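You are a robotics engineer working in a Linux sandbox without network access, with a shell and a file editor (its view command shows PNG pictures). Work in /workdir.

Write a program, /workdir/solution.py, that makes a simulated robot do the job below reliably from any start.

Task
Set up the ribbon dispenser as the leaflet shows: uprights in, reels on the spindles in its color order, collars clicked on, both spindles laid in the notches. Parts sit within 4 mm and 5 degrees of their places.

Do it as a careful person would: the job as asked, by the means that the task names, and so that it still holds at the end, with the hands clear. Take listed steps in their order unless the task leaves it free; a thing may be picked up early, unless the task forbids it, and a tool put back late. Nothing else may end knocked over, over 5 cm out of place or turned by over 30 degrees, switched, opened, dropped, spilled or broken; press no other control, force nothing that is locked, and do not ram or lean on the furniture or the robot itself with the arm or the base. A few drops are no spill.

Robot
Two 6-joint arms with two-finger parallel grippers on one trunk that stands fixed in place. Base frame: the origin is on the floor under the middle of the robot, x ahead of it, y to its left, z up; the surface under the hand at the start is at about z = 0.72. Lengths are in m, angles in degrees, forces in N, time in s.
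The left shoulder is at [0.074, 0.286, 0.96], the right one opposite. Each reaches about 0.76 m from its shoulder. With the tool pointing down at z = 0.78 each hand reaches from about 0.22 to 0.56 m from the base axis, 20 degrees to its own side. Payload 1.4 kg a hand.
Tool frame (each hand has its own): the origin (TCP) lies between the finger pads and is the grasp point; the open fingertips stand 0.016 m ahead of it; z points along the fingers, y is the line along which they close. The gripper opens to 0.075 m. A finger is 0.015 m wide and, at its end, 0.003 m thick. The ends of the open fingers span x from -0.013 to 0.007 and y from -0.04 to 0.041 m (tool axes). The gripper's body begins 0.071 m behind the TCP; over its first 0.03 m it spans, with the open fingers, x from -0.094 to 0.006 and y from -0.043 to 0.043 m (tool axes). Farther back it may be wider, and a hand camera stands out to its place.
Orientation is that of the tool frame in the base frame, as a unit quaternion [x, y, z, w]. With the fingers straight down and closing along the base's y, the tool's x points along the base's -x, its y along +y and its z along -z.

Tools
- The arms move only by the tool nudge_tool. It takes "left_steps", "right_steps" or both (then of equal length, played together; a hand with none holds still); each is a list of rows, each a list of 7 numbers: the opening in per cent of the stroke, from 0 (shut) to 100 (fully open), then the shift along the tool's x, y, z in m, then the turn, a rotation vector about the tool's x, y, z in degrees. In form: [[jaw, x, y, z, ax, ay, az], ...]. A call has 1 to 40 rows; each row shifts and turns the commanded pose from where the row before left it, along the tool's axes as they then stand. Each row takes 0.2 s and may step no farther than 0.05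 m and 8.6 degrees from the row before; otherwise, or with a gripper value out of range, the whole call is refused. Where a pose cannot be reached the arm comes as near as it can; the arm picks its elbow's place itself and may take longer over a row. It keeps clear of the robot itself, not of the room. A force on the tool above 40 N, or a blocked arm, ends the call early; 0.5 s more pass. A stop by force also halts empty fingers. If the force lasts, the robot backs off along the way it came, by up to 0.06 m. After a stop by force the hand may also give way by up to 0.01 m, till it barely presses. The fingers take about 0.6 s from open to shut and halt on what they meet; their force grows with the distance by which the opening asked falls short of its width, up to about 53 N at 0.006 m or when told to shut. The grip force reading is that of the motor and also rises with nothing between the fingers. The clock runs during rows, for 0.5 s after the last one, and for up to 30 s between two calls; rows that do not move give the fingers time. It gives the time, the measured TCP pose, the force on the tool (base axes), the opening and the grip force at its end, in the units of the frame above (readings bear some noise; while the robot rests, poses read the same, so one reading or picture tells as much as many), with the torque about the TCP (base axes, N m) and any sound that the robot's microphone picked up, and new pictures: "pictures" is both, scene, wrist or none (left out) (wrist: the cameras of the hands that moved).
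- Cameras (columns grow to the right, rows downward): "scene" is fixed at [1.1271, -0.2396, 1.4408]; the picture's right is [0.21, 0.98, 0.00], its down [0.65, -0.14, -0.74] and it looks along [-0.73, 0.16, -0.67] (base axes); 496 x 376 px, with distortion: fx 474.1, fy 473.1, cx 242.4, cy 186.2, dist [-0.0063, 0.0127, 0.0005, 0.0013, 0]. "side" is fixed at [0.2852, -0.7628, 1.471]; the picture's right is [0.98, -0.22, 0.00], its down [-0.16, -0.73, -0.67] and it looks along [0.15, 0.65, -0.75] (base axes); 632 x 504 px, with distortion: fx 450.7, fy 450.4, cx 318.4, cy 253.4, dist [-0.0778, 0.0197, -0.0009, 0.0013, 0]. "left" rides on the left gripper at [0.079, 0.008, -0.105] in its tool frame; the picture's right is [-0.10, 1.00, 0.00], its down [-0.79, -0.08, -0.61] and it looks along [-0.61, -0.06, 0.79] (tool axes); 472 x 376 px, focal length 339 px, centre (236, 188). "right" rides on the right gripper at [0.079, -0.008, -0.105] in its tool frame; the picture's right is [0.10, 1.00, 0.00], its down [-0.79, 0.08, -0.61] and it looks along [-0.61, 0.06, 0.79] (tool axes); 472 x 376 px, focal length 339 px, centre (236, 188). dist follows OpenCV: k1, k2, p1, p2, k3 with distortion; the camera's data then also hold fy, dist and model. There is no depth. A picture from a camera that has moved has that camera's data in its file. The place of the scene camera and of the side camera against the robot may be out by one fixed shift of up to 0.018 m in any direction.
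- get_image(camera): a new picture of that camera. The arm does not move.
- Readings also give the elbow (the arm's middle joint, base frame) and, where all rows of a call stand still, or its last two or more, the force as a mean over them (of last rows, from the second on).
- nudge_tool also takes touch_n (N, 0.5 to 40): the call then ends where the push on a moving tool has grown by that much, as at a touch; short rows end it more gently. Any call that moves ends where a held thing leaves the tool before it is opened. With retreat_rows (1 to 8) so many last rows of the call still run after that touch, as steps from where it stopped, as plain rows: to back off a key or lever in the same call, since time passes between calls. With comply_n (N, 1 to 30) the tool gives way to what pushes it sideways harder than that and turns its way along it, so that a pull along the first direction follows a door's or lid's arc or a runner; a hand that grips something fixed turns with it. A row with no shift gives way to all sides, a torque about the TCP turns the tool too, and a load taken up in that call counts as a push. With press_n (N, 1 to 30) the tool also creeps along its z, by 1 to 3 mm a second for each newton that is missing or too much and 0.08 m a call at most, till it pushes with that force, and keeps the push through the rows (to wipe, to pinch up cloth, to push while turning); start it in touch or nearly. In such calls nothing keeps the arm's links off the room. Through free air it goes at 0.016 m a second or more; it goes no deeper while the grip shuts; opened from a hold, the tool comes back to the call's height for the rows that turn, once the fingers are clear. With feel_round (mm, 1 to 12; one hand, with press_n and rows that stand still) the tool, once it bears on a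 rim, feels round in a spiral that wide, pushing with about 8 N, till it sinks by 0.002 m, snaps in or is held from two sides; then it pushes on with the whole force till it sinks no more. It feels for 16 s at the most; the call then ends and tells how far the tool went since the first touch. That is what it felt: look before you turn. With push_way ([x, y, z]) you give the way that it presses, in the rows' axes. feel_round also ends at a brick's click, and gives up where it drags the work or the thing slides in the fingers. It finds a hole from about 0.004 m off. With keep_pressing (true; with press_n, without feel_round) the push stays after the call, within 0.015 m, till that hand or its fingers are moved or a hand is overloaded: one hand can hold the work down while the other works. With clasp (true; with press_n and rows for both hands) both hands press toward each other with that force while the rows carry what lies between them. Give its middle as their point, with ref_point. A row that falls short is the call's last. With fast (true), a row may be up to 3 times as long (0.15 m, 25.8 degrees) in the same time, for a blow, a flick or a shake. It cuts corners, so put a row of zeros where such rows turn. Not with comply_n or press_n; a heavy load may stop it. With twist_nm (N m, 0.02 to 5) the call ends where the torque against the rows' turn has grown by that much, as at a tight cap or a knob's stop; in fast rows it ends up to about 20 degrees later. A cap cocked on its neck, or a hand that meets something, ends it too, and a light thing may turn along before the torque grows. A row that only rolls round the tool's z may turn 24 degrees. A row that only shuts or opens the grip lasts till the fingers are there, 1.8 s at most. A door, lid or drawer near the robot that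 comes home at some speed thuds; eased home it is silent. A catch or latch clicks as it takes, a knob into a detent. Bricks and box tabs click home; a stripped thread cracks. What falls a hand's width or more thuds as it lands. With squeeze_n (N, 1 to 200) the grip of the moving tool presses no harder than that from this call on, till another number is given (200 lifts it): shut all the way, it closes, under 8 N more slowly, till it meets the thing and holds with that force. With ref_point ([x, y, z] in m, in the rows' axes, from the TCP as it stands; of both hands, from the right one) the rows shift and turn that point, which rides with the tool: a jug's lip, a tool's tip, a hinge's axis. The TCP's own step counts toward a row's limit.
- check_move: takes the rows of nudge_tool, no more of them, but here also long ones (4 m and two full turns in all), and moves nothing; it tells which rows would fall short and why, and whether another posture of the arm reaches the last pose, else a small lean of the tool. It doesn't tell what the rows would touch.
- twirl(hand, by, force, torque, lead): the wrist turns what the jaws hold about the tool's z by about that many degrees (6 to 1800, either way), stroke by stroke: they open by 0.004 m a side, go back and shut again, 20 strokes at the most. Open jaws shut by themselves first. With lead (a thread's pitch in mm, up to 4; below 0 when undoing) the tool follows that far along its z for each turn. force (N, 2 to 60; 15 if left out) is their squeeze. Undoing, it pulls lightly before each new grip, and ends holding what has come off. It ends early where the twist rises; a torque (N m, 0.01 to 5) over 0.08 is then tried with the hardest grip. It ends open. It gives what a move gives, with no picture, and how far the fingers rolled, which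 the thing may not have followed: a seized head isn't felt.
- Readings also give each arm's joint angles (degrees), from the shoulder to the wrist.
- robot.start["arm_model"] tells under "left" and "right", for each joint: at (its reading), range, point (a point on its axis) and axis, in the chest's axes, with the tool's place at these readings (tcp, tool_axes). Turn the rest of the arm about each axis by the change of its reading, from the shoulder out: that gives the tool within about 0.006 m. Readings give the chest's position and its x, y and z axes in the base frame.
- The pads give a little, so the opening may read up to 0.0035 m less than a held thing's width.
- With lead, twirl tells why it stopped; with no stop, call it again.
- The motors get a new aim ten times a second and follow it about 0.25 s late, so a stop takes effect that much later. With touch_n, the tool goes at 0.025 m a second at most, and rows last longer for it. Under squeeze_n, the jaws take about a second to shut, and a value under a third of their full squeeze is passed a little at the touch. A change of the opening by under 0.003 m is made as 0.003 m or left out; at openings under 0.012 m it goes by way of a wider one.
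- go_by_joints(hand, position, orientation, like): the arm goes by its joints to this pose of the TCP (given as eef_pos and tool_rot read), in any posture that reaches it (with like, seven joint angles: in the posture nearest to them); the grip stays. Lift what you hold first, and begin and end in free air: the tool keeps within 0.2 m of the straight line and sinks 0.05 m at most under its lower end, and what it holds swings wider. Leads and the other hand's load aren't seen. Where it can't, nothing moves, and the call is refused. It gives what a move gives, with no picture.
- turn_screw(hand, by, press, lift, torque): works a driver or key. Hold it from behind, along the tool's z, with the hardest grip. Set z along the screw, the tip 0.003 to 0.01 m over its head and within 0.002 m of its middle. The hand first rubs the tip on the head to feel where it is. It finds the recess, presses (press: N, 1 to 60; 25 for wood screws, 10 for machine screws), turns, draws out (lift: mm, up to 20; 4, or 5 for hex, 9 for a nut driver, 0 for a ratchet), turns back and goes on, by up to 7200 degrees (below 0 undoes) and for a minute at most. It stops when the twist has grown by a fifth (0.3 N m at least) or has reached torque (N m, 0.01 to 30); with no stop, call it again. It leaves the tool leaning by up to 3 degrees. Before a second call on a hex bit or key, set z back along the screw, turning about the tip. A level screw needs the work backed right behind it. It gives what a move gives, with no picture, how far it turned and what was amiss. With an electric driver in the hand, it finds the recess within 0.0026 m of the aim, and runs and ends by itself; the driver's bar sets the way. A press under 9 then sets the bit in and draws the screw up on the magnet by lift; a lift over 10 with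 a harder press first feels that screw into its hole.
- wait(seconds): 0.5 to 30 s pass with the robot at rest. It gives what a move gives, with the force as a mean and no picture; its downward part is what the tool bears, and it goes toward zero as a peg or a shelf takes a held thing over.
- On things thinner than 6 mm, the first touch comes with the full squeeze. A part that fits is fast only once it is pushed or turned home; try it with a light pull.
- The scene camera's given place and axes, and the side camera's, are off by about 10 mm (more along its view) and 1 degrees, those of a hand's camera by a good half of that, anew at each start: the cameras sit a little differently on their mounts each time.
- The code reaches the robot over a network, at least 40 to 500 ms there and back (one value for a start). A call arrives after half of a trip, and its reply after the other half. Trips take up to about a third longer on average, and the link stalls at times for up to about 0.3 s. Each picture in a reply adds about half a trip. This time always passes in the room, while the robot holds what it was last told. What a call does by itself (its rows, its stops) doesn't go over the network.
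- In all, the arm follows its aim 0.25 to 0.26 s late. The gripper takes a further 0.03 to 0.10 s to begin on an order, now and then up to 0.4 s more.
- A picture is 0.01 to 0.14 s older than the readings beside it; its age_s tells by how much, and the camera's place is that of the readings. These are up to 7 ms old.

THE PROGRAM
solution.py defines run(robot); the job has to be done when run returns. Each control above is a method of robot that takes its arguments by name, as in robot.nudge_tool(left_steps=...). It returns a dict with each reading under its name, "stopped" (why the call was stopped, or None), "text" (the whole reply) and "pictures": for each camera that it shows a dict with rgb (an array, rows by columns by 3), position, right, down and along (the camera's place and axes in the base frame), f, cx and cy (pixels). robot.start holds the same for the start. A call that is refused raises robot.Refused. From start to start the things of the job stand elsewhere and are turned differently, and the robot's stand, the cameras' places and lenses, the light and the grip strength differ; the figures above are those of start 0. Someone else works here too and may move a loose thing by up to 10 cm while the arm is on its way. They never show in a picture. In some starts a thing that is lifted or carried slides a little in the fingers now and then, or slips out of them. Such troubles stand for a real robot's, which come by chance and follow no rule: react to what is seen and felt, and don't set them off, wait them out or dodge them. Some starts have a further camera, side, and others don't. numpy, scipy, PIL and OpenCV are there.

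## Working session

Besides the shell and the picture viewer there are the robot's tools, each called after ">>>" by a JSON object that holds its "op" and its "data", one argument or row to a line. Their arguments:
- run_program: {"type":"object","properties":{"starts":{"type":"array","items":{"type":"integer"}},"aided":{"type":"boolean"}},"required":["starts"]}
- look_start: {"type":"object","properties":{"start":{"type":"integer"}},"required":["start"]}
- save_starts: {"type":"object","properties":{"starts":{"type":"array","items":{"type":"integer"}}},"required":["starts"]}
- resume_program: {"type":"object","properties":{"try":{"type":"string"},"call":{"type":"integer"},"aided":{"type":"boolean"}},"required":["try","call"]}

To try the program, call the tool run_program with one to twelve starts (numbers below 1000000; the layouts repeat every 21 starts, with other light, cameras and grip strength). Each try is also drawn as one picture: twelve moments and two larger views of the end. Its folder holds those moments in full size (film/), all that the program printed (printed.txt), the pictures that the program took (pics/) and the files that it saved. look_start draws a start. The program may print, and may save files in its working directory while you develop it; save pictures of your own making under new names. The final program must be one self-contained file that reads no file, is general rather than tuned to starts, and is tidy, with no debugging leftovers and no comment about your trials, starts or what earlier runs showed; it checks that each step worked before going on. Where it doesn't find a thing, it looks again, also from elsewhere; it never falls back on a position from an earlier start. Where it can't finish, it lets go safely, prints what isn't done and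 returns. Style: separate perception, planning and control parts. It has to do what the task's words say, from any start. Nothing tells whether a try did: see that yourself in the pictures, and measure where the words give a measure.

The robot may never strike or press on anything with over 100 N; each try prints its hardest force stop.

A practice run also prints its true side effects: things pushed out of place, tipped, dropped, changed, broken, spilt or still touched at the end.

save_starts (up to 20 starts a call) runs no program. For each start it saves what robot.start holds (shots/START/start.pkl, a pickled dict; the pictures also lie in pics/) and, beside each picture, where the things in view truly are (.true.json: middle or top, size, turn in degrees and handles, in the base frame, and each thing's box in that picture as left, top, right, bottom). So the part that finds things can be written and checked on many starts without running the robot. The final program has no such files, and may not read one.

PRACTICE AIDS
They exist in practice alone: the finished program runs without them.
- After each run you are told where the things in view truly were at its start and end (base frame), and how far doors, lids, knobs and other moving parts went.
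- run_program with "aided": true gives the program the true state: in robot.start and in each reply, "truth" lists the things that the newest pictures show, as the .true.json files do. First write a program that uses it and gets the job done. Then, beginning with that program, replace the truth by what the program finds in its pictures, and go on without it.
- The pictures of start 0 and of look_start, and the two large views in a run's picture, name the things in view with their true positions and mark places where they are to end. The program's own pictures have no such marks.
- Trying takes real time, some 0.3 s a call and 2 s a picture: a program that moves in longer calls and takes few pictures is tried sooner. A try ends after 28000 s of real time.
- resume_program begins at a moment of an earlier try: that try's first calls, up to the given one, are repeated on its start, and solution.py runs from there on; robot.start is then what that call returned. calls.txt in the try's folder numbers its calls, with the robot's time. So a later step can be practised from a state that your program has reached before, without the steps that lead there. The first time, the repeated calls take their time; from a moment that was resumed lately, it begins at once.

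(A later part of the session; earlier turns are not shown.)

```bash
cd /workdir && cat src/a_geometry.py src/b_kit.py
```

```text
"""Sets up the ribbon dispenser: uprights in, reels and collars on the spindles, spindles in the notches.

The file has five parts: models (of the robot and of the kit), perception, planning, control and the job itself.
Lengths are in metres, angles in radians, poses are 4 x 4 matrices, and a small motion is a "twist": three shifts
and a rotation vector.
"""
import copy
import itertools

import cv2
import numpy as np
from scipy import ndimage
from scipy.sparse.csgraph import dijkstra
from scipy.spatial.distance import cdist
from scipy.spatial.transform import Rotation

MM = 1e-3
DEG = np.pi / 180
X, Y, Z = np.eye(3)
TABLE = 0.72
HANDS = ("left", "right")


class Failure(Exception):
    """A step did not work."""


class NoWay(Failure):
    """An arm cannot get to a pose; it has not moved."""


# ======================================================================================================================
# Models: poses
# ======================================================================================================================

def shift(offset):
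    """Pose(s) that only translate."""
    offset = np.asarray(offset, float)
    pose = np.tile(np.eye(4), offset.shape[:-1] + (1, 1))
    pose[..., :3, 3] = offset
    return pose


def turn(axis, angle):
    """Pose(s) that only rotate about a unit axis."""
    angle = np.asarray(angle, float)[..., None, None]
    cross = np.zeros((4, 4))
    cross[:3, :3] = np.cross(np.eye(3), axis)
    return np.eye(4) + np.sin(angle) * cross + (1 - np.cos(angle)) * (cross @ cross)


def from_twist(twist):
    pose = shift(twist[:3])
    pose[:3, :3] = Rotation.from_rotvec(twist[3:]).as_matrix()
    return pose


def twist_between(first, second):
    """The twist, in the axes of the first pose, that leads to the second."""
    step = np.linalg.solve(first, second)
    return np.r_[step[:3, 3], Rotation.from_matrix(step[:3, :3]).as_rotvec()]


def adjoint(pose):
    """The matrix that takes a twist in a pose's own axes to those of its parent."""
    matrix = np.zeros((6, 6))
    matrix[:3, :3] = matrix[3:, 3:] = pose[:3, :3]
    matrix[:3, 3:] = np.cross(pose[:3, 3], pose[:3, :3].T).T
    return matrix


def transform(pose, points):
    return points @ pose[:3, :3].T + pose[:3, 3]


def spread(mm, degrees):
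    """Standard deviations of a twist; each argument is one number or three."""
    return np.r_[np.ones(3) * mm * MM, np.ones(3) * degrees * DEG]


def norm(vectors):
    return np.linalg.norm(vectors, axis=-1)


def unit(vectors):
    return vectors / (norm(vectors)[..., None] + 1e-12)


def angle_between(first, second):
    return np.arccos(np.clip(np.sum(unit(first) * unit(second), axis=-1), -1, 1))


def degrees_from(first, last, step):
    return np.arange(first, last + step / 2, step) * DEG


inverse = np.linalg.inv


# ======================================================================================================================
# Models: the robot
# ======================================================================================================================

STROKE = 0.075
SHOULDER_OFFSET, UPPER_ARM, FOREARM, WRIST = 0.02, 0.264, 0.2523, 0.074
ELBOW_CRANK = 13.755 * DEG
TOOL_OFFSET = np.array([0.044, 0.0, 0.1663])
# Boxes round the pedestal, the beam that carries the arms and the mast.
TRUNK = (((-0.1, -0.09, 0.0), (0.09, 0.09, 0.8)), ((-0.1, -0.44, 0.785), (0.16, 0.44, 0.856)),
         ((-0.1, -0.05, 0.8), (0.01, 0.05, 2.0)))

# The outline of the finger on the tool's +y side as its hand's camera sees it: up the back, over the tip and down the
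# far edge of the pad. y counts from the pad.
FINGER_OUTLINE = np.array([[6.56, 25.45, -55.98], [6.24, 7.47, -12.21], [6.27, 2.85, 13.66], [6.22, 0.43, 16.43],
                           [-7.36, -0.29, 13.13], [-57.9, 2.55, -45.05]]) * MM
# Cross-sections of a finger: z, least x, thickness. The greatest x is FINGER_FRONT all the way.
FINGER_SECTIONS = np.array([[16, -7, 2.8], [8, -12, 4], [0, -19, 5.4], [-12, -29, 7.5], [-24, -40, 12.5],
                            [-38, -52, 18], [-50, -70, 23], [-58, -92, 26], [-72, -92, 26]]) * MM
FINGER_FRONT, FINGER_TIP = 6.5 * MM, 16.4 * MM


class Kinematics:
    """The nominal geometry of one arm. A posture is its six moving joints; most methods take stacks of them."""

    def __init__(self, hand, start):
        model = start["arm_model"][hand]
        self.side = 1.0 if hand == "right" else -1.0
        self.root = np.array(start["chest position"]) + np.r_[model["point"][0][:2], 0.0]
        self.low, self.high = np.delete(model["range"], 2, axis=0).T * DEG
        self.axes = np.array([self.side * Z, Y, Y, Y, self.side * X, self.side * Z])
        self.zeros = np.array([0, 0, -ELBOW_CRANK, ELBOW_CRANK, -np.pi / 2, 0])
        self.links = shift([self.root, SHOULDER_OFFSET * X, UPPER_ARM * Z, FOREARM * Z, WRIST * Z, 0 * Z, TOOL_OFFSET])

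    def frames(self, posture, links=None):
        """The frames behind the six joints, and the tool's."""
        links = self.links if links is None else links
        frames = [np.eye(4)]
        for joint in range(6):
            frames.append(frames[-1] @ links[joint] @ turn(self.axes[joint], posture[..., joint] + self.zeros[joint]))
        return np.stack(frames[1:] + [frames[-1] @ links[6]], axis=-3)

    def tool(self, posture):
        return self.frames(posture)[..., 6, :, :]

    def solve(self, tool, stretch=1.0):
        """The elbow-up posture(s) for tool pose(s); not a number where the arm would have to stretch further."""
        axes = tool[..., :3, :3]
        wrist = tool[..., :3, 3] - axes @ TOOL_OFFSET - self.root
        bearing = np.arctan2(wrist[..., 1], wrist[..., 0])
        rest = turn(Z, -bearing)[..., :3, :3] @ axes
        pitch = np.arctan2(rest[..., 0, 2], rest[..., 2, 2]) % (2 * np.pi)
        yaw = -np.arcsin(np.clip(rest[..., 1, 2], -1, 1))
        roll = np.arctan2(rest[..., 1, 0], rest[..., 1, 1])
        out = norm(wrist[..., :2]) - SHOULDER_OFFSET - WRIST * np.sin(pitch)
        up = wrist[..., 2] - WRIST * np.cos(pitch)
        cosine = (out ** 2 + up ** 2 - UPPER_ARM ** 2 - FOREARM ** 2) / (2 * UPPER_ARM * FOREARM)
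        bend = np.arccos(np.clip(cosine, -1, 1))
        shoulder = np.arctan2(out, up) - np.arctan2(FOREARM * np.sin(bend), UPPER_ARM + FOREARM * np.cos(bend))
        elbow = bend + ELBOW_CRANK
        posture = np.stack([self.side * bearing, shoulder, elbow, pitch - shoulder - elbow,
                            np.pi / 2 + self.side * yaw, self.side * roll], axis=-1)
        return np.where((np.abs(cosine) < stretch)[..., None], posture, np.nan)

    def leeway(self, posture):
        """How far a posture is from the joints' stops and from those where the arm loses a freedom."""
        low = np.maximum(self.low, np.array([-100, -55, 24, -88, 10, -118]) * DEG)
        high = np.minimum(self.high, np.array([100, 110, 165, 88, 170, 118]) * DEG)
        return np.nan_to_num(np.minimum(posture - low, high - posture).min(axis=-1), nan=-1.0)

    def gravity(self, frames):
        """The torque of the arm's own weight about each joint, roughly."""
        masses = ((1, 1.4, UPPER_ARM / 2 * Z), (2, 1.0, FOREARM / 2 * Z), (3, 0.5, np.array([-0.04, 0, 0.06])),
                  (4, 0.4, 0 * Z), (5, 0.7, np.array([0.006, 0, 0.08])))
        torques = np.zeros(6)
        for link, mass, middle in masses:
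            levers = transform(frames[link], middle) - frames[:link + 1, :3, 3]
            axes = np.einsum("jab,jb->ja", frames[:link + 1, :3, :3], self.axes[:link + 1])
            torques[:link + 1] += np.sum(np.cross(levers, -9.81 * mass * Z) * axes, axis=1)
        return torques

    def balls(self, opening):
        """Balls that cover the arm: rows of frame number, x, y, z and radius."""
        rows = [[0, 0, 0, -0.06, 0.045]] + [[1, 0, 0, z, 0.042] for z in np.linspace(0, UPPER_ARM, 7)]
        rows += [[2, -0.058 * (1 - t), 0, FOREARM * t, 0.04] for t in np.linspace(0, 1, 7)]
        rows += [[3, -0.02, 0, 0.035, 0.033], [3, -0.066, 0, 0.07, 0.041], [4, 0, 0, 0, 0.035], [4, 0, 0, 0.03, 0.033]]
        rows += [[6, -0.044, 0, -0.11, 0.033], [6, -0.08, 0, -0.105, 0.021], [6, 0.09, -0.009 * self.side, -0.118, 0.021]]
        rows += [[6, x, -0.005 * self.side, -0.125, 0.011] for x in np.linspace(-0.005, 0.06, 5)]
        rows += [[6, x, y, -0.081, 0.013] for x in np.linspace(-0.083, -0.005, 5) for y in np.linspace(-0.04, 0.04, 5)]
        for z, back, thickness in FINGER_SECTIONS:
            radius = thickness / 2
            count = int((FINGER_FRONT - back) / max(0.8 * thickness, 0.007)) + 2
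            rows += [[6, x, sign * (opening / 2 + radius), min(z, FINGER_TIP - radius), radius] for sign in (-1, 1)
                     for x in np.linspace(back + radius, FINGER_FRONT - radius, count)]
        return np.array(rows)


def place_balls(frames, balls):
    """The centres of an arm's balls, given its frames."""
    centres = np.empty(frames.shape[:-3] + (len(balls), 3))
    for link in np.unique(balls[:, 0]).astype(int):
        frame, mine = frames[..., link, :3, :], balls[:, 0] == link
        centres[..., mine, :] = balls[mine, 1:4] @ frame[..., :3].swapaxes(-1, -2) + frame[..., None, :, 3]
    return centres


# ======================================================================================================================
# Models: the kit
# ======================================================================================================================

# The leaflet's colour order, from each spindle's head to its collar: first the back spindle, then the front one.
COLOUR_ORDER = (("orange", "yellow", "green", "teal", "blue"), ("red", "pink", "white", "purple", "black"))
# The colour of each reel's label, relative to that of its card rim.
LABEL_TINTS = {"red": (0.75, 0.27, 0.31), "pink": (1.01, 0.74, 0.93), "white": (1.07, 1.1, 1.18),
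               "purple": (0.56, 0.39, 0.8), "black": (0.22, 0.22, 0.23), "orange": (0.94, 0.6, 0.31),
               "yellow": (1.04, 0.97, 0.41), "green": (0.28, 0.55, 0.36), "teal": (0.28, 0.68, 0.76),
               "blue": (0.27, 0.39, 0.78)}
# The tones of the other parts against the table's: the logarithms of brightness, red over green and green over blue,
# each with its spread.
TONES = {"table": ((0, 0, 0), (0.35, 0.045, 0.06)), "base": ((-0.04, 0.17, 0.22), (0.3, 0.06, 0.08)),
         "stand": ((-0.45, -0.21, -0.3), (0.35, 0.06, 0.08)), "collar": ((0, 0.05, 0.52), (0.6, 0.07, 0.16)),
         "upright": ((0.7, -0.12, -0.14), (0.25, 0.05, 0.06)), "spindle": ((0.25, -0.14, -0.18), (0.4, 0.05, 0.07))}

BASE_LENGTH, BASE_WIDTH, BASE_HEIGHT = 0.22, 0.16, 0.022
SLOT_OFFSET, SLOT_LENGTH, SLOT_WIDTH = 0.0835, 0.101, 0.0106
UPRIGHT_LENGTH, UPRIGHT_THICKNESS, UPRIGHT_HEIGHT = 0.13, 0.01, 0.078
TENON_LENGTH, TENON_HEIGHT = 0.1, 0.016
NOTCH_OFFSET, NOTCH_WIDTH, NOTCH_DEPTH, NOTCH_MOUTH, NOTCH_FLARE = 0.038, 0.0104, 0.023, 0.0183, 0.008
RACK_LENGTH, RACK_WIDTH, RACK_PITCH, RACK_FLOOR, RACK_HEIGHT = 0.09, 0.08, 0.044, 0.006, 0.02
STAND_SIDE, STAND_HEIGHT, STAND_BORE = 0.07, 0.0265, 0.0055
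REEL_RADIUS, REEL_HEIGHT, REEL_BORE, LABEL_INNER, LABEL_OUTER = 0.029, 0.026, 0.0076, 0.013, 0.025
COLLAR_RADIUS, COLLAR_HEIGHT, COLLAR_BORE = 0.0157, 0.012, 0.0055
SPINDLE_LENGTH, STUB_LENGTH, HEAD_HEIGHT, ROD_LENGTH = 0.189, 0.0193, 0.008, 0.134
PIN_RADIUS, HEAD_RADIUS, ROD_RADIUS = 0.004, 0.016, 0.005
ROD_START = STUB_LENGTH + HEAD_HEIGHT
ROD_END = ROD_START + ROD_LENGTH
RIBBON_RADIUS = 0.027
LEAFLET_WIDTH, LEAFLET_SLOPE = 0.42, np.tan(70 * DEG)
SPINDLE_SLANT = np.arctan((HEAD_RADIUS - PIN_RADIUS) / (SPINDLE_LENGTH - PIN_RADIUS - ROD_START))
EDGE_STEP = 3.5 * MM
SPINS, HALF_TURNS = turn(Z, degrees_from(0, 345, 15)), turn(Z, [0, np.pi])


def box(low, high):
    """A convex solid as rows of outward normal and offset; all solids have fourteen rows."""
    faces = np.c_[np.r_[np.eye(3), -np.eye(3)], np.r_[-np.array(high), low]]
    return np.resize(faces, (14, 4))


def drum(radius, bottom, top):
    angles = np.arange(12) * np.pi / 6
    wall = np.c_[np.cos(angles), np.sin(angles), np.zeros(12), np.full(12, -0.966 * radius)]
    return np.r_[wall, [[0, 0, 1, -top], [0, 0, -1, bottom]]]


def line_edge(start, end, brighter=(0, 0, 0)):
    """Samples of a straight edge: rows of point, piece of the edge and way to its brighter side (zero if unknown)."""
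    start, end = np.array(start, float), np.array(end, float)
    count = max(1, int(norm(end - start) / EDGE_STEP))
    piece = (end - start) / count
    return np.c_[start + (np.arange(count)[:, None] + 0.5) * piece, np.tile(np.r_[piece, brighter], (count, 1))]


def round_edge(radius, height, brighter_outside=0):
    count = max(14, int(2 * np.pi * radius / EDGE_STEP))
    outward = turn(Z, np.arange(count) * 2 * np.pi / count)[:, :3, 0]
    return np.c_[outward * radius + height * Z, np.cross(Z, outward) * 2 * np.pi * radius / count,
                 outward * brighter_outside]


def square_edge(middle, length, width, brighter_outside=0):
    corners = np.array(middle) + np.array([[1, -1, 0], [1, 1, 0], [-1, 1, 0], [-1, -1, 0]]) * [length / 2, width / 2, 0]
    return np.concatenate([line_edge(a, b, unit(np.cross(b - a, Z)) * brighter_outside)
                           for a, b in zip(corners, np.roll(corners, -1, axis=0))])


def pinch(height, pitch, depth):
    """A grasp in a part's frame. The point `depth` ahead of the TCP lies on the part's axis at the given height, the
    fingers close along y, and they point `pitch` away from straight down."""
    return shift(height * Z) @ turn(Y, np.pi - pitch) @ shift(-depth * Z)


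def low_grasps(depth):
    """Grasps that keep the fingertips just off the surface under a part."""
    return np.array([pinch(3 * MM + (FINGER_TIP - depth) * np.cos(pitch) + 7 * MM * abs(np.sin(pitch)), pitch, depth)
                     for pitch in np.r_[degrees_from(-80, 0, 10), degrees_from(8, 72, 4)]])


class Grip:
    """How a part is held: how wide it is between the fingers, how hard it is squeezed, the grasps to choose from, and
    how far the fingers may open. A grip with a drawback is taken only where the others are poor."""

    def __init__(self, width, squeeze, grasps, widest=STROKE, drawback=0.0):
        self.width, self.squeeze, self.grasps, self.widest, self.drawback = width, squeeze, np.array(grasps), widest, drawback

    def opening(self, gap):
        return min(self.widest, self.width + 2 * gap)


class Shape:
    """A kind of part, with its origin under its middle and z up. Drums (radius, bottom, top) lie on the z axis;
    symmetries are the motions that leave it looking the same."""

    def __init__(self, kind, edges, boxes=(), drums=(), grips=(), symmetries=(np.eye(4),)):
        self.kind, self.drums, self.grips, self.symmetries = kind, drums, grips, np.array(symmetries)
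        self.fixed_edges = np.concatenate(edges)
        self.solids = np.array([box(*corners) for corners in boxes] + [drum(*sizes) for sizes in drums])
        points = np.concatenate([self.fixed_edges] + [self.flanks(eye) for eye in (X, Y)])[:, :3]
        points = points[np.argsort(-norm(points[:, :2]), kind="stable")]
        self.skin = points[np.unique(np.round(points / 0.014), axis=0, return_index=True)[1]]
        self.middle = (points.min(axis=0) + points.max(axis=0)) / 2 * Z
        self.radius = norm(points - self.middle).max()

    def flanks(self, eye):
        """The outline of the drums' walls as seen from a point."""
        edges = [np.zeros((0, 9))]
        for radius, bottom, top in self.drums:
            grazing = np.arccos(min(1.0, radius / (norm(eye[:2]) + 1e-9)))
            for foot in radius * turn(Z, np.arctan2(eye[1], eye[0]) + np.array([-grazing, grazing]))[:, :3, 0]:
                edges.append(line_edge(foot + bottom * Z, foot + top * Z))
        return np.concatenate(edges)

    def edges(self, eye):
        return np.r_[self.fixed_edges, self.flanks(eye)]


def base_shape():
    top = BASE_HEIGHT * Z
    edges = [square_edge(top, BASE_LENGTH, BASE_WIDTH), square_edge(0 * Z, BASE_LENGTH, BASE_WIDTH)[::4]]
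    edges += [square_edge(top + sign * SLOT_OFFSET * X, SLOT_WIDTH, SLOT_LENGTH, 1) for sign in (-1, 1)]
    half = np.array([BASE_LENGTH, BASE_WIDTH, 0]) / 2
    return Shape("base", edges, boxes=[(-half, half + top)])


def stand_shape():
    top = STAND_HEIGHT * Z
    half = np.array([STAND_SIDE, STAND_SIDE, 0]) / 2
    edges = [square_edge(top, STAND_SIDE, STAND_SIDE), square_edge(0 * Z, STAND_SIDE, STAND_SIDE)[::2],
             round_edge(STAND_BORE, STAND_HEIGHT, 1)]
    edges += [line_edge(half * [a, b, 0], half * [a, b, 0] + top) for a in (-1, 1) for b in (-1, 1)]
    return Shape("stand", edges, boxes=[(-half, half + top)])


def upright_shape():
    end, top, side, floor = UPRIGHT_LENGTH / 2, UPRIGHT_HEIGHT, UPRIGHT_THICKNESS / 2, UPRIGHT_HEIGHT - NOTCH_DEPTH
    inner, outer = NOTCH_OFFSET - NOTCH_WIDTH / 2, NOTCH_OFFSET + NOTCH_WIDTH / 2
    inner_lip, outer_lip = NOTCH_OFFSET - NOTCH_MOUTH / 2, NOTCH_OFFSET + NOTCH_MOUTH / 2
    half = [(TENON_LENGTH / 2, 0), (TENON_LENGTH / 2, TENON_HEIGHT), (end, TENON_HEIGHT), (end, top), (outer_lip, top),
            (outer, top - NOTCH_FLARE), (outer, floor), (inner, floor), (inner, top - NOTCH_FLARE), (inner_lip, top)]
    profile = np.array([[x, 0, z] for x, z in half] + [[-x, 0, z] for x, z in half[::-1]])
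    edges = [line_edge(a + y * Y, b + y * Y) for a, b in zip(profile, np.roll(profile, -1, axis=0)) for y in (-side, side)]
    edges += [line_edge(corner - side * Y, corner + side * Y) for corner in profile if corner[2] == top]
    spans = [(-TENON_LENGTH / 2, TENON_LENGTH / 2, 0, floor), (-end, end, TENON_HEIGHT, floor),
             (-end, -outer_lip, TENON_HEIGHT, top), (-inner_lip, inner_lip, TENON_HEIGHT, top),
             (outer_lip, end, TENON_HEIGHT, top)]
    by_faces = Grip(UPRIGHT_THICKNESS, 200, [pinch(top - 0.018, pitch, 0) for pitch in degrees_from(-50, 50, 10)])
    by_notches = Grip(2 * inner, 200, shift(floor * Z) @ low_grasps(11 * MM), 2 * inner + 7 * MM, 1.0)
    boxes = [((a, -side, c), (b, side, d)) for a, b, c, d in spans]
    return Shape("upright", edges, boxes, (), [by_faces, by_notches], HALF_TURNS)


def reel_shape(label_shows):
    rings = [(REEL_BORE, 1), (REEL_RADIUS, -1)] + [(LABEL_INNER, -1), (LABEL_OUTER, 1)] * label_shows
    edges = [round_edge(radius, height, side) for radius, side in rings for height in (0, REEL_HEIGHT)]
    card = 1.5 * MM
    drums = [(REEL_RADIUS, 0, card), (RIBBON_RADIUS, 0, REEL_HEIGHT), (REEL_RADIUS, REEL_HEIGHT - card, REEL_HEIGHT)]
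    flip = shift(REEL_HEIGHT * Z) @ turn(X, np.pi)
    return Shape("reel", edges, (), drums, [Grip(2 * REEL_RADIUS, 25, low_grasps(2 * MM))], np.r_[SPINS, flip @ SPINS])


def collar_shape():
    edges = [round_edge(radius, height) for radius in (COLLAR_BORE, COLLAR_RADIUS) for height in (0, COLLAR_HEIGHT)]
    grip = Grip(2 * COLLAR_RADIUS, 200, low_grasps(9 * MM))
    return Shape("collar", edges, (), [(COLLAR_RADIUS, 0, COLLAR_HEIGHT)], [grip], SPINS)


def spindle_shape():
    edges = [round_edge(HEAD_RADIUS, STUB_LENGTH), round_edge(HEAD_RADIUS, ROD_START), round_edge(PIN_RADIUS, 0),
             round_edge(PIN_RADIUS / 2, SPINDLE_LENGTH - 0.5 * MM)]
    drums = [(PIN_RADIUS, 0, STUB_LENGTH), (HEAD_RADIUS, STUB_LENGTH, ROD_START), (ROD_RADIUS, ROD_START, ROD_END),
             (PIN_RADIUS, ROD_END, SPINDLE_LENGTH - 3 * MM)]
    grasps = []
    for height in (0.05, 0.07, 0.085, 0.1, 0.115, 0.13):
        room = HEAD_RADIUS - (height - ROD_START) * np.sin(SPINDLE_SLANT) - 2 * MM
        for pitch in np.r_[degrees_from(-140, -40, 10), degrees_from(40, 140, 10)]:
            overshoot = (room - 5 * MM * abs(np.cos(pitch))) / abs(np.sin(pitch))
            grasps.append(pinch(height, pitch, FINGER_TIP - overshoot))
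    return Shape("spindle", edges, (), drums, [Grip(2 * ROD_RADIUS, 200, grasps)], SPINS)


def hook_grip(shape):
    """The shut fingertips set in the mouth of a disc's bore, to drag it."""
    return Grip(0.0, 200, [pinch(2 * shape.middle[2] - 2 * MM, pitch, FINGER_TIP - 2 * MM) @ turn(Z, roll)
                           for pitch in degrees_from(25, 65, 8) for roll in degrees_from(-110, 110, 22)], 0.0)


def rack_shape():
    half = np.array([RACK_LENGTH, RACK_WIDTH, 0]) / 2
    return Shape("rack", [square_edge(RACK_HEIGHT * Z, RACK_LENGTH, RACK_WIDTH)], boxes=[(-half, half + RACK_HEIGHT * Z)])


BASE, STAND, UPRIGHT, COLLAR, SPINDLE = base_shape(), stand_shape(), upright_shape(), collar_shape(), spindle_shape()
REEL, WHITE_REEL, RACK = reel_shape(True), reel_shape(False), rack_shape()
IN_STAND = shift((STAND_HEIGHT - STUB_LENGTH) * Z)
ON_ITS_SIDE = turn(Y, np.pi / 2 + SPINDLE_SLANT) @ shift(-SPINDLE.middle)
ON_ITS_SIDE[2, 3] += HEAD_RADIUS * np.cos(SPINDLE_SLANT) - (SPINDLE.middle[2] - ROD_START) * np.sin(SPINDLE_SLANT)
# The ways in which parts rest on the table: the pose, the height of the outline as seen from above, the turns to try,
# and how sure the pose is once that outline has been found.
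RESTS = {"base": [(np.eye(4), BASE_HEIGHT, degrees_from(-180, -3, 3), spread([2, 2, 0.1], [0.05, 0.05, 2]))],
         "stand": [(np.eye(4), STAND_HEIGHT, degrees_from(0, 85, 5), spread([3, 3, 0.1], [0.05, 0.05, 4]))],
         "collar": [(np.eye(4), COLLAR_HEIGHT, [0.0], spread([2, 2, 0.1], 0.1))],
         "upright": [(shift(RACK_FLOOR * Z), RACK_FLOOR + UPRIGHT_HEIGHT, degrees_from(0, 177, 3),
                      spread([3, 3, 0.2], [0.7, 0.2, 2]))],
         "spindle": [(ON_ITS_SIDE, 0.012, degrees_from(0, 357, 3), spread([4, 2, 5], [2, 3, 0]))]}
# A full spindle is carried by its middle reel.
FULL_SPINDLE_GRIP = Grip(2 * REEL_RADIUS, 35, [pinch(ROD_START + 2.5 * REEL_HEIGHT, sign * pitch, 2 * MM)
                                               for sign in (1, -1) for pitch in degrees_from(40, 140, 10)])
```

```bash
cd /workdir && cat src/e_find.py; cat tools/dg.py tools/sub.py tools/ideal.py tools/fake.py
```

```text
# ======================================================================================================================
# Perception: finding parts whose places are not known
# ======================================================================================================================

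GRID_CELL = 2 * MM
GRID = np.dstack(np.meshgrid(np.arange(0.12, 0.92, GRID_CELL), np.arange(-0.64, 0.64, GRID_CELL), TABLE, indexing="ij"))


def peaks(scores, count, spacing, least):
    """The cells of the grid with the highest scores, some way apart."""
    scores = scores.astype(np.float32)
    for _ in range(count):
        row, column = np.unravel_index(scores.argmax(), scores.shape)
        if scores[row, column] < least:
            return
        cv2.circle(scores, (int(column), int(row)), int(spacing / GRID_CELL), -1, -1)
        yield row, column


def label_colour(view, pose):
    """The name of the colour on the top of a reel with this pose in a camera's frame; None if it is not a known one."""
    colours = []
    for radii in ((0.017, 0.021), ((REEL_BORE + LABEL_INNER) / 2, (LABEL_OUTER + REEL_RADIUS) / 2)):
        points = np.concatenate([round_edge(radius, REEL_HEIGHT)[:, :3] for radius in radii])
        pixels = view.project(transform(pose, points[None]))
        if view.shows(pixels).mean() < 0.4:
            return None
        colours.append(np.median(sample(view.rgb, pixels)[view.shows(pixels)], axis=0) + 1)
    distances = {name: norm(colours[0] / colours[1] - tint) for name, tint in LABEL_TINTS.items()}
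    name = min(distances, key=distances.get)
    return name if distances[name] < 0.35 else None


def spot_reels(view):
    """The reels that lie flat in a view, even if its camera is placed only roughly: pairs of colour and fit."""
    camera, pixels = view.pose(), view.pixels(GRID + REEL_HEIGHT * Z)
    paleness = np.log(sample(view.rgb.min(axis=2), pixels) + np.float32(20))
    inside = cv2.blur(view.shows(pixels).astype(np.float32), (25, 25)) > 0.8
    radii = np.hypot(*np.indices((35, 35)) - 17) * GRID_CELL
    rings = np.digitize(radii, [REEL_BORE, LABEL_INNER, LABEL_OUTER, REEL_RADIUS])
    scores = [cv2.matchTemplate(paleness, cv2.GaussianBlur(np.float32([0, 1, label, 1, 0.1])[rings], (0, 0), 0.7),
                                cv2.TM_CCOEFF_NORMED) for label in (0, 1)]
    found = []
    for cell in peaks(np.pad(np.maximum(*scores), 17) * inside, 14, 0.045, 0.45):
        pose, cov = inverse(camera) @ shift(GRID[cell]), np.diag(spread(2, 3) ** 2)
        cov[:3, :3] += 0.04 ** 2 * np.outer(*[camera[:3, 3] - GRID[cell]] * 2)
        white = label_colour(view, pose) == "white"
        fit = EdgeFit(view, WHITE_REEL if white else REEL, pose, cov)
        colour = label_colour(view, fit.pose)
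        if colour and fit.share > 0.72 and white == (colour == "white"):
            found.append((colour, fit))
    return found


def table_tone(view):
    """The commonest warm tone where the table is."""
    pixels = view.pixels(GRID[50:-50:4, ::4])
    seen = sample(view.tones, pixels)[view.shows(pixels) & (np.abs(sample(view.warmth, pixels) - 0.37) < 0.25)]
    seen = np.r_[seen, [[4.6, 0.15, 0.2]]]
    tone = np.median(seen, axis=0)
    for _ in range(3):
        distances = norm((seen - tone) / TONES["table"][1])
        tone = np.median(seen[distances <= np.median(distances)], axis=0)
    return tone


class Overview:
    """Some well-placed views, laid over each other as if seen from above. What shows known parts is left out."""

    def __init__(self, world, views):
        self.world, self.views, self.likeness = world, views, []
        for view in views:
            if view.camera not in world.table_tones:
                tones = [table_tone(other) for other in views if other.camera is view.camera]
                world.table_tones[view.camera] = np.median(tones, axis=0).astype(np.float32)
            tones = view.tones - world.table_tones[view.camera]
            odds = {kind: np.exp(-0.5 * np.sum(((tones - np.float32(mean)) / np.float32(sigmas)) ** 2, axis=2))
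                    for kind, (mean, sigmas) in TONES.items()}
            self.likeness.append({kind: odds[kind] / (odds[kind] + odds["table"] * (kind != "table") + 0.02)
                                  for kind in odds})

    def explained(self, view):
        """The pixels of a view that show known parts."""
        mask = np.zeros(view.rgb.shape[:2], np.uint8)
        for thing in self.world.things:
            points = transform(inverse(view.pose()) @ thing.pose(), thing.shape.fixed_edges[:, :3])
            if angle_between(points, Z).max() < 70 * DEG:
                cv2.fillConvexPoly(mask, cv2.convexHull(view.project(points).round().astype(np.int32)), 1)
        return cv2.dilate(mask, np.ones((3, 3)))

    def map_of(self, kind, height):
        """How much each cell of a level plane looks like a kind of part, from 0 to 1."""
        total, weight = np.zeros(GRID.shape[:2], np.float32), 0.1
        for view, likeness in zip(self.views, self.likeness):
            pixels, sights = view.pixels(GRID + height * Z), view.pose()[:3, 3] - GRID
            weights = (sights[..., 2] / norm(sights)) ** 3 * view.shows(pixels) * (1 - sample(self.explained(view), pixels))
            total += weights * sample(likeness[kind], pixels)
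            weight += weights
        return np.float32(total / weight)

    def candidates(self, shape, rest, height, yaws):
        """Poses where the outline, at some height, of a part that rests in the given way best matches its tone."""
        reach = int(shape.radius / GRID_CELL) + 7
        cells = np.dstack([*(np.indices((2 * reach + 1,) * 2) - reach) * GRID_CELL, np.ones((2 * reach + 1,) * 2 + (2,))])
        outline = np.any([np.einsum("xyk,sfk->xysf", cells * [1, 1, level, 1], shape.solids @ inverse(rest))
                          .max(axis=3).min(axis=2) < 0 for level in height + np.arange(-4, 5, 2) * MM], axis=0)
        inward, outward = ndimage.distance_transform_edt(outline), ndimage.distance_transform_edt(~outline)
        rim, surround = outline & (inward <= 7), (outward > 1) & (outward <= 5)
        template = np.float32(rim / rim.sum() - surround / surround.sum())
        likeness = self.map_of(shape.kind, height)
        scores = np.array([cv2.filter2D(likeness, -1, cv2.warpAffine(
            template, cv2.getRotationMatrix2D((reach, reach), yaw / DEG, 1), template.shape)) for yaw in yaws])
        return [shift(GRID[cell]) @ turn(Z, yaws[scores[:, cell[0], cell[1]].argmax()]) @ rest
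                for cell in peaks(scores.max(axis=0) * self.open_table(), 5, 0.02, 0.15)]

    def open_table(self):
        room = self.world.room
        return room.distance(GRID) > 0.012 if room.bare.any() else True

    def evidence(self, thing):
        """The share of a part's outline that the nearest views show where it is supposed to be."""
        views = sorted(self.views, key=lambda view: norm(view.pose()[:3, 3] - thing.middle()))
        views = [view for view in views if view.shows(view.pixels(thing.middle()[None, None])).all()]
        if lies_bare(thing):
            cov = slack_about(thing, thing.pose() @ shift(SPINDLE.middle), thing.sigmas[:3] / MM, thing.sigmas[3:] / DEG)
            views = [view for view in views if view.stance][:4]
            thing.local, share = trace_spindle(views, thing.pose(), cov) if views else (thing.local, None)
            return share or 0.0
        found = amount = 0.0
        for view in views:
            if amount < 3 * len(thing.shape.skin) + 250:
                fit, _ = self.world.fit(view, thing)
                found, amount = found + fit.share * fit.amount, amount + fit.amount
        return found / (amount + 5)

    def choose(self, thing, placings):
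        """Put a part where there is most evidence for it, out of placings (pose, uncertainty, parent), if there is
        enough."""
        before, best, most = (thing.local, thing.sigmas, thing.parent), None, World.LEAST_SHARE[thing.shape.kind]
        for placing in placings:
            thing.place(*placing)
            share = self.evidence(thing)
            if share > most:
                best, most = (thing.local, thing.sigmas, thing.parent), share
            if most > 0.85:
                break
        thing.place(*(best or before))
        thing.lost = best is None
        for view in self.views if best else ():
            self.world.recall(view)
            self.world.track(view, thing)
        thing.misses = 0
        return not thing.lost

    def find(self, thing, seats):
        """Look for a part: first in the given seats (pose, uncertainty, parent), then wherever it may lie."""
        if self.choose(thing, seats):
            return True
        if thing.shape.kind == "reel":
            fits = [fit for view in self.views for colour, fit in spot_reels(view) if self.world.reels[colour] is thing]
            return self.choose(thing, [(fit.view.pose() @ fit.pose, spread(4, 3), None) for fit in fits])
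        return any(self.choose(thing, [(pose, sigmas, None) for pose in self.candidates(thing.shape, rest, height, yaws)])
                   for rest, height, yaws, sigmas in RESTS[thing.shape.kind])

    def bare_table(self):
        """The cells of the table on which the hands' cameras saw nothing large but parts of the kit."""
        free = blocked = 0
        for view in self.views:
            if view.stance:
                warmth = cv2.GaussianBlur(view.warmth, (0, 0), 1.3) - self.world.table_tones[view.camera][1:].sum()
                table = (warmth > -0.11) | cv2.dilate(self.explained(view), np.ones((9, 9)))
                patches, _ = ndimage.label(ndimage.binary_opening(table & view.open, np.ones((5, 5))))
                large = np.bincount(patches.ravel()) > 0.05 * patches.size
                table = cv2.morphologyEx(np.uint8(large[patches] & (patches > 0)), cv2.MORPH_CLOSE, np.ones((7, 7)))
                pixels = view.pixels(self.world.room.floor)
                shown, passed = view.shows(pixels), sample(table, pixels, cv2.INTER_NEAREST) > 0
                free, blocked = free + (shown & passed), blocked + (shown & ~passed)
        return ~ndimage.binary_opening(3 * free <= blocked, np.ones((5, 5)))


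def calibrate(world, views):
    """From the first views of the table, find the reels, and by them the errors of the arms and the cameras."""
    for arm in world.arms:
        find_mount(arm, [view for view in views if view.camera is arm])
    sightings, accepted = [sighting for view in views for sighting in spot_reels(view)], []
    for colour, reel in world.reels.items():
        fits = [fit for name, fit in sightings if name == colour]
        if fits:
            places = np.array([(fit.view.pose() @ fit.prior)[:3, 3] for fit in fits])
            agree = cdist(places, places) < 0.06
            group = agree[(agree @ [fit.share ** 4 * fit.amount for fit in fits]).argmax()]
            reel.place(shift(places[group].mean(axis=0)), spread([25, 25, 0.1], 0.1))
            accepted += [(reel, fit) for fit, agrees in zip(fits, group) if agrees]
    for view in views:
        world.recall(view)
        for reel, fit in accepted:
            if fit.view is view:
                world.take_fit(reel, fit)
    # The views are used once more, now that the cameras are placed well enough for finer fits.
    world.estimate.cov *= 6
    for view in views:
        world.recall(view)
        world.watch(view)
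"""dg.py RUN... : one-line digests"""
import sys,re
for r in sys.argv[1:]:
    o=[];n=0;hs=0;F=''
    for l in open(r if r.endswith('txt') else r+'/dev.txt'):
        w=l.split()
        if not w:continue
        if l[0]=='#':
            n=w[0]
            if 'heard' in l:o.append('%s%s'%(l.split('heard:')[1].split()[0],n)+('/%sN'%re.search(r'F \[(.*?)\]',l)[1].split()[2] if 'snap' in l else ''))
            if 'stopped' in l or 'ended' in l:o.append('STOP'+n)
        if w[0]=='HEIGHT':hs+=1
        if w[0]=='PLAN' and 'direct' not in l:o.append('drag' if ' w0 ' in l else '>')
        if w[0]=='DONE':o.append(w[1][:3]+(str(hs) if hs>2 else ''));hs=0
        if w[0] in('SURE?','LOST'):o.append(w[0]+w[1][:3]+str(n))
        if w[0]=='PRINT':o.append('{%s %s}'%(' '.join(x for x in w[1:] if x not in('Setback:','the'))[:38],n))
    print(r.split('start')[-1][-9:],' '.join(o))
def sub(f,a,b):
    s=open(f).read();assert s.count(a)==1,(f,a,s.count(a));open(f,'w').write(s.replace(a,b))
def between(f,a,b,new):
    s=open(f).read();assert s.count(a)==1,(f,a,s.count(a));i=s.index(a);j=s.index(b,i+1) if b else len(s);open(f,'w').write(s[:i]+new+s[j:])
"""ideal.py RUN... : recorded survey, then the whole job with ideal kinematics and sight"""
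from fake import *
import time
for run in [os.path.abspath(a) for a in sys.argv[1:] if a.startswith('runs')]:
    n=run.split('start')[-1];os.environ.update(DEVLOG='dev%s.txt'%n,DEVPKL='/dev/null',DEVFIT='/dev/null')
    G=load();f=Fake(run,G,22);L=G['Lookout'];old=L.survey;t0=time.time()
    def survey(s):
        old(s);G['log']('SURVEYED %.0fs'%(time.time()-t0))
        def watch(w,view,*sub):
            for t in w.kit:t.confirmed,t.misses=True,0
            return True
        G['World'].watch=watch;G['Hand'].grips=lambda *a:True
        if os.environ.get('STOP'):raise End
    L.survey=survey;print(n,end=': ')
    try:G['run'](f)
    except End:print()
    sys.stdout.flush()
"""fake.py RUN [N]: runs solution.py on recorded replies (first N), then on ideal kinematics with blank pictures"""
import os;os.environ['OPENBLAS_NUM_THREADS']='1'
import sys,pickle,cv2,numpy as np,runpy
from scipy.spatial.transform import Rotation
def calls(run,decode=True):
    f=open(run+'/calls.pkl','rb')
    while 1:
        try:n,k,r=pickle.load(f)
        except Exception:return
        if decode:
            for p in r['pictures'].values():p['rgb']=cv2.imdecode(p['rgb'],1)
        yield n,k,r
class End(BaseException):pass
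class Fake:
    class Refused(Exception):pass
    def __init__(s,run,G,n=1e9,stop=False):
        s.it=calls(run);s.start=next(s.it)[2];s.last=dict(s.start);s.G=G;s.left=n;s.stop=stop
        s.cmd={h:G['Stance'](h,s.start,0).tool for h in G['HANDS']};s.k={h:G['Kinematics'](h,s.start) for h in G['HANDS']}
    def __getattr__(s,name):
        def call(**k):
            G=s.G;hs=[h for h in G['HANDS'] if h+'_steps' in k]
            for h in hs:
                for r in k[h+'_steps']:
                    assert np.linalg.norm(r[1:4])<=.05 and np.linalg.norm(r[4:])<=8.6 and 0<=r[0]<=100,r
                    s.cmd[h]=s.cmd[h]@G['from_twist'](np.r_[r[1:4],np.radians(r[4:])])
            s.left-=1;c=next(s.it,None) if s.left>=0 else None
            if c and c[0]==name and set(c[1])==set(k) and c[1].get('pictures')==k.get('pictures') and c[1].get('camera')==k.get('camera'): s.last.update(c[2]);return c[2]
            if s.left>=0: G['log']('=== REPLAY ENDS')
            if s.stop: raise End
            s.left=-1;r=dict(s.last,stopped=None,text='',pictures={})
            for h in hs:
                T=s.cmd[h];r[h+'_eef_pos']=list(T[:3,3]);r[h+'_tool_rot']=list(Rotation.from_matrix(T[:3,:3]).as_quat());r[h+'_joint angles']=list(np.insert(np.degrees(s.k[h].solve(T)),2,0))
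                j=k[h+'_steps'][-1][0]
                if j>0:r[h+'_width']=j*.00075
                elif 'squeeze_n' in k:r[h+'_width']=max(0,r[h+'_width']-.018)
            for c in hs if k.get('pictures')=='wrist' else [k['camera']] if 'camera' in k else []: r['pictures'][c]=dict(s.start['pictures'][c],rgb=s.start['pictures'][c]['rgb']*int(G['SPY'].n<12))
            s.last=r;return r
        return call
def load():
    os.makedirs('/tmp/fk',exist_ok=True);os.chdir('/tmp/fk');G={'__name__':'sol'};exec(compile(open('/workdir/solution.py').read(),'/workdir/solution.py','exec'),G);return G
if __name__=='__main__':
    run=os.path.abspath(sys.argv[1]);G=load();f=Fake(run,G,int(sys.argv[2]) if len(sys.argv)>2 else 1e9,bool(os.environ.get('STOP')))
    try:G['run'](f)
    except End:pass
```

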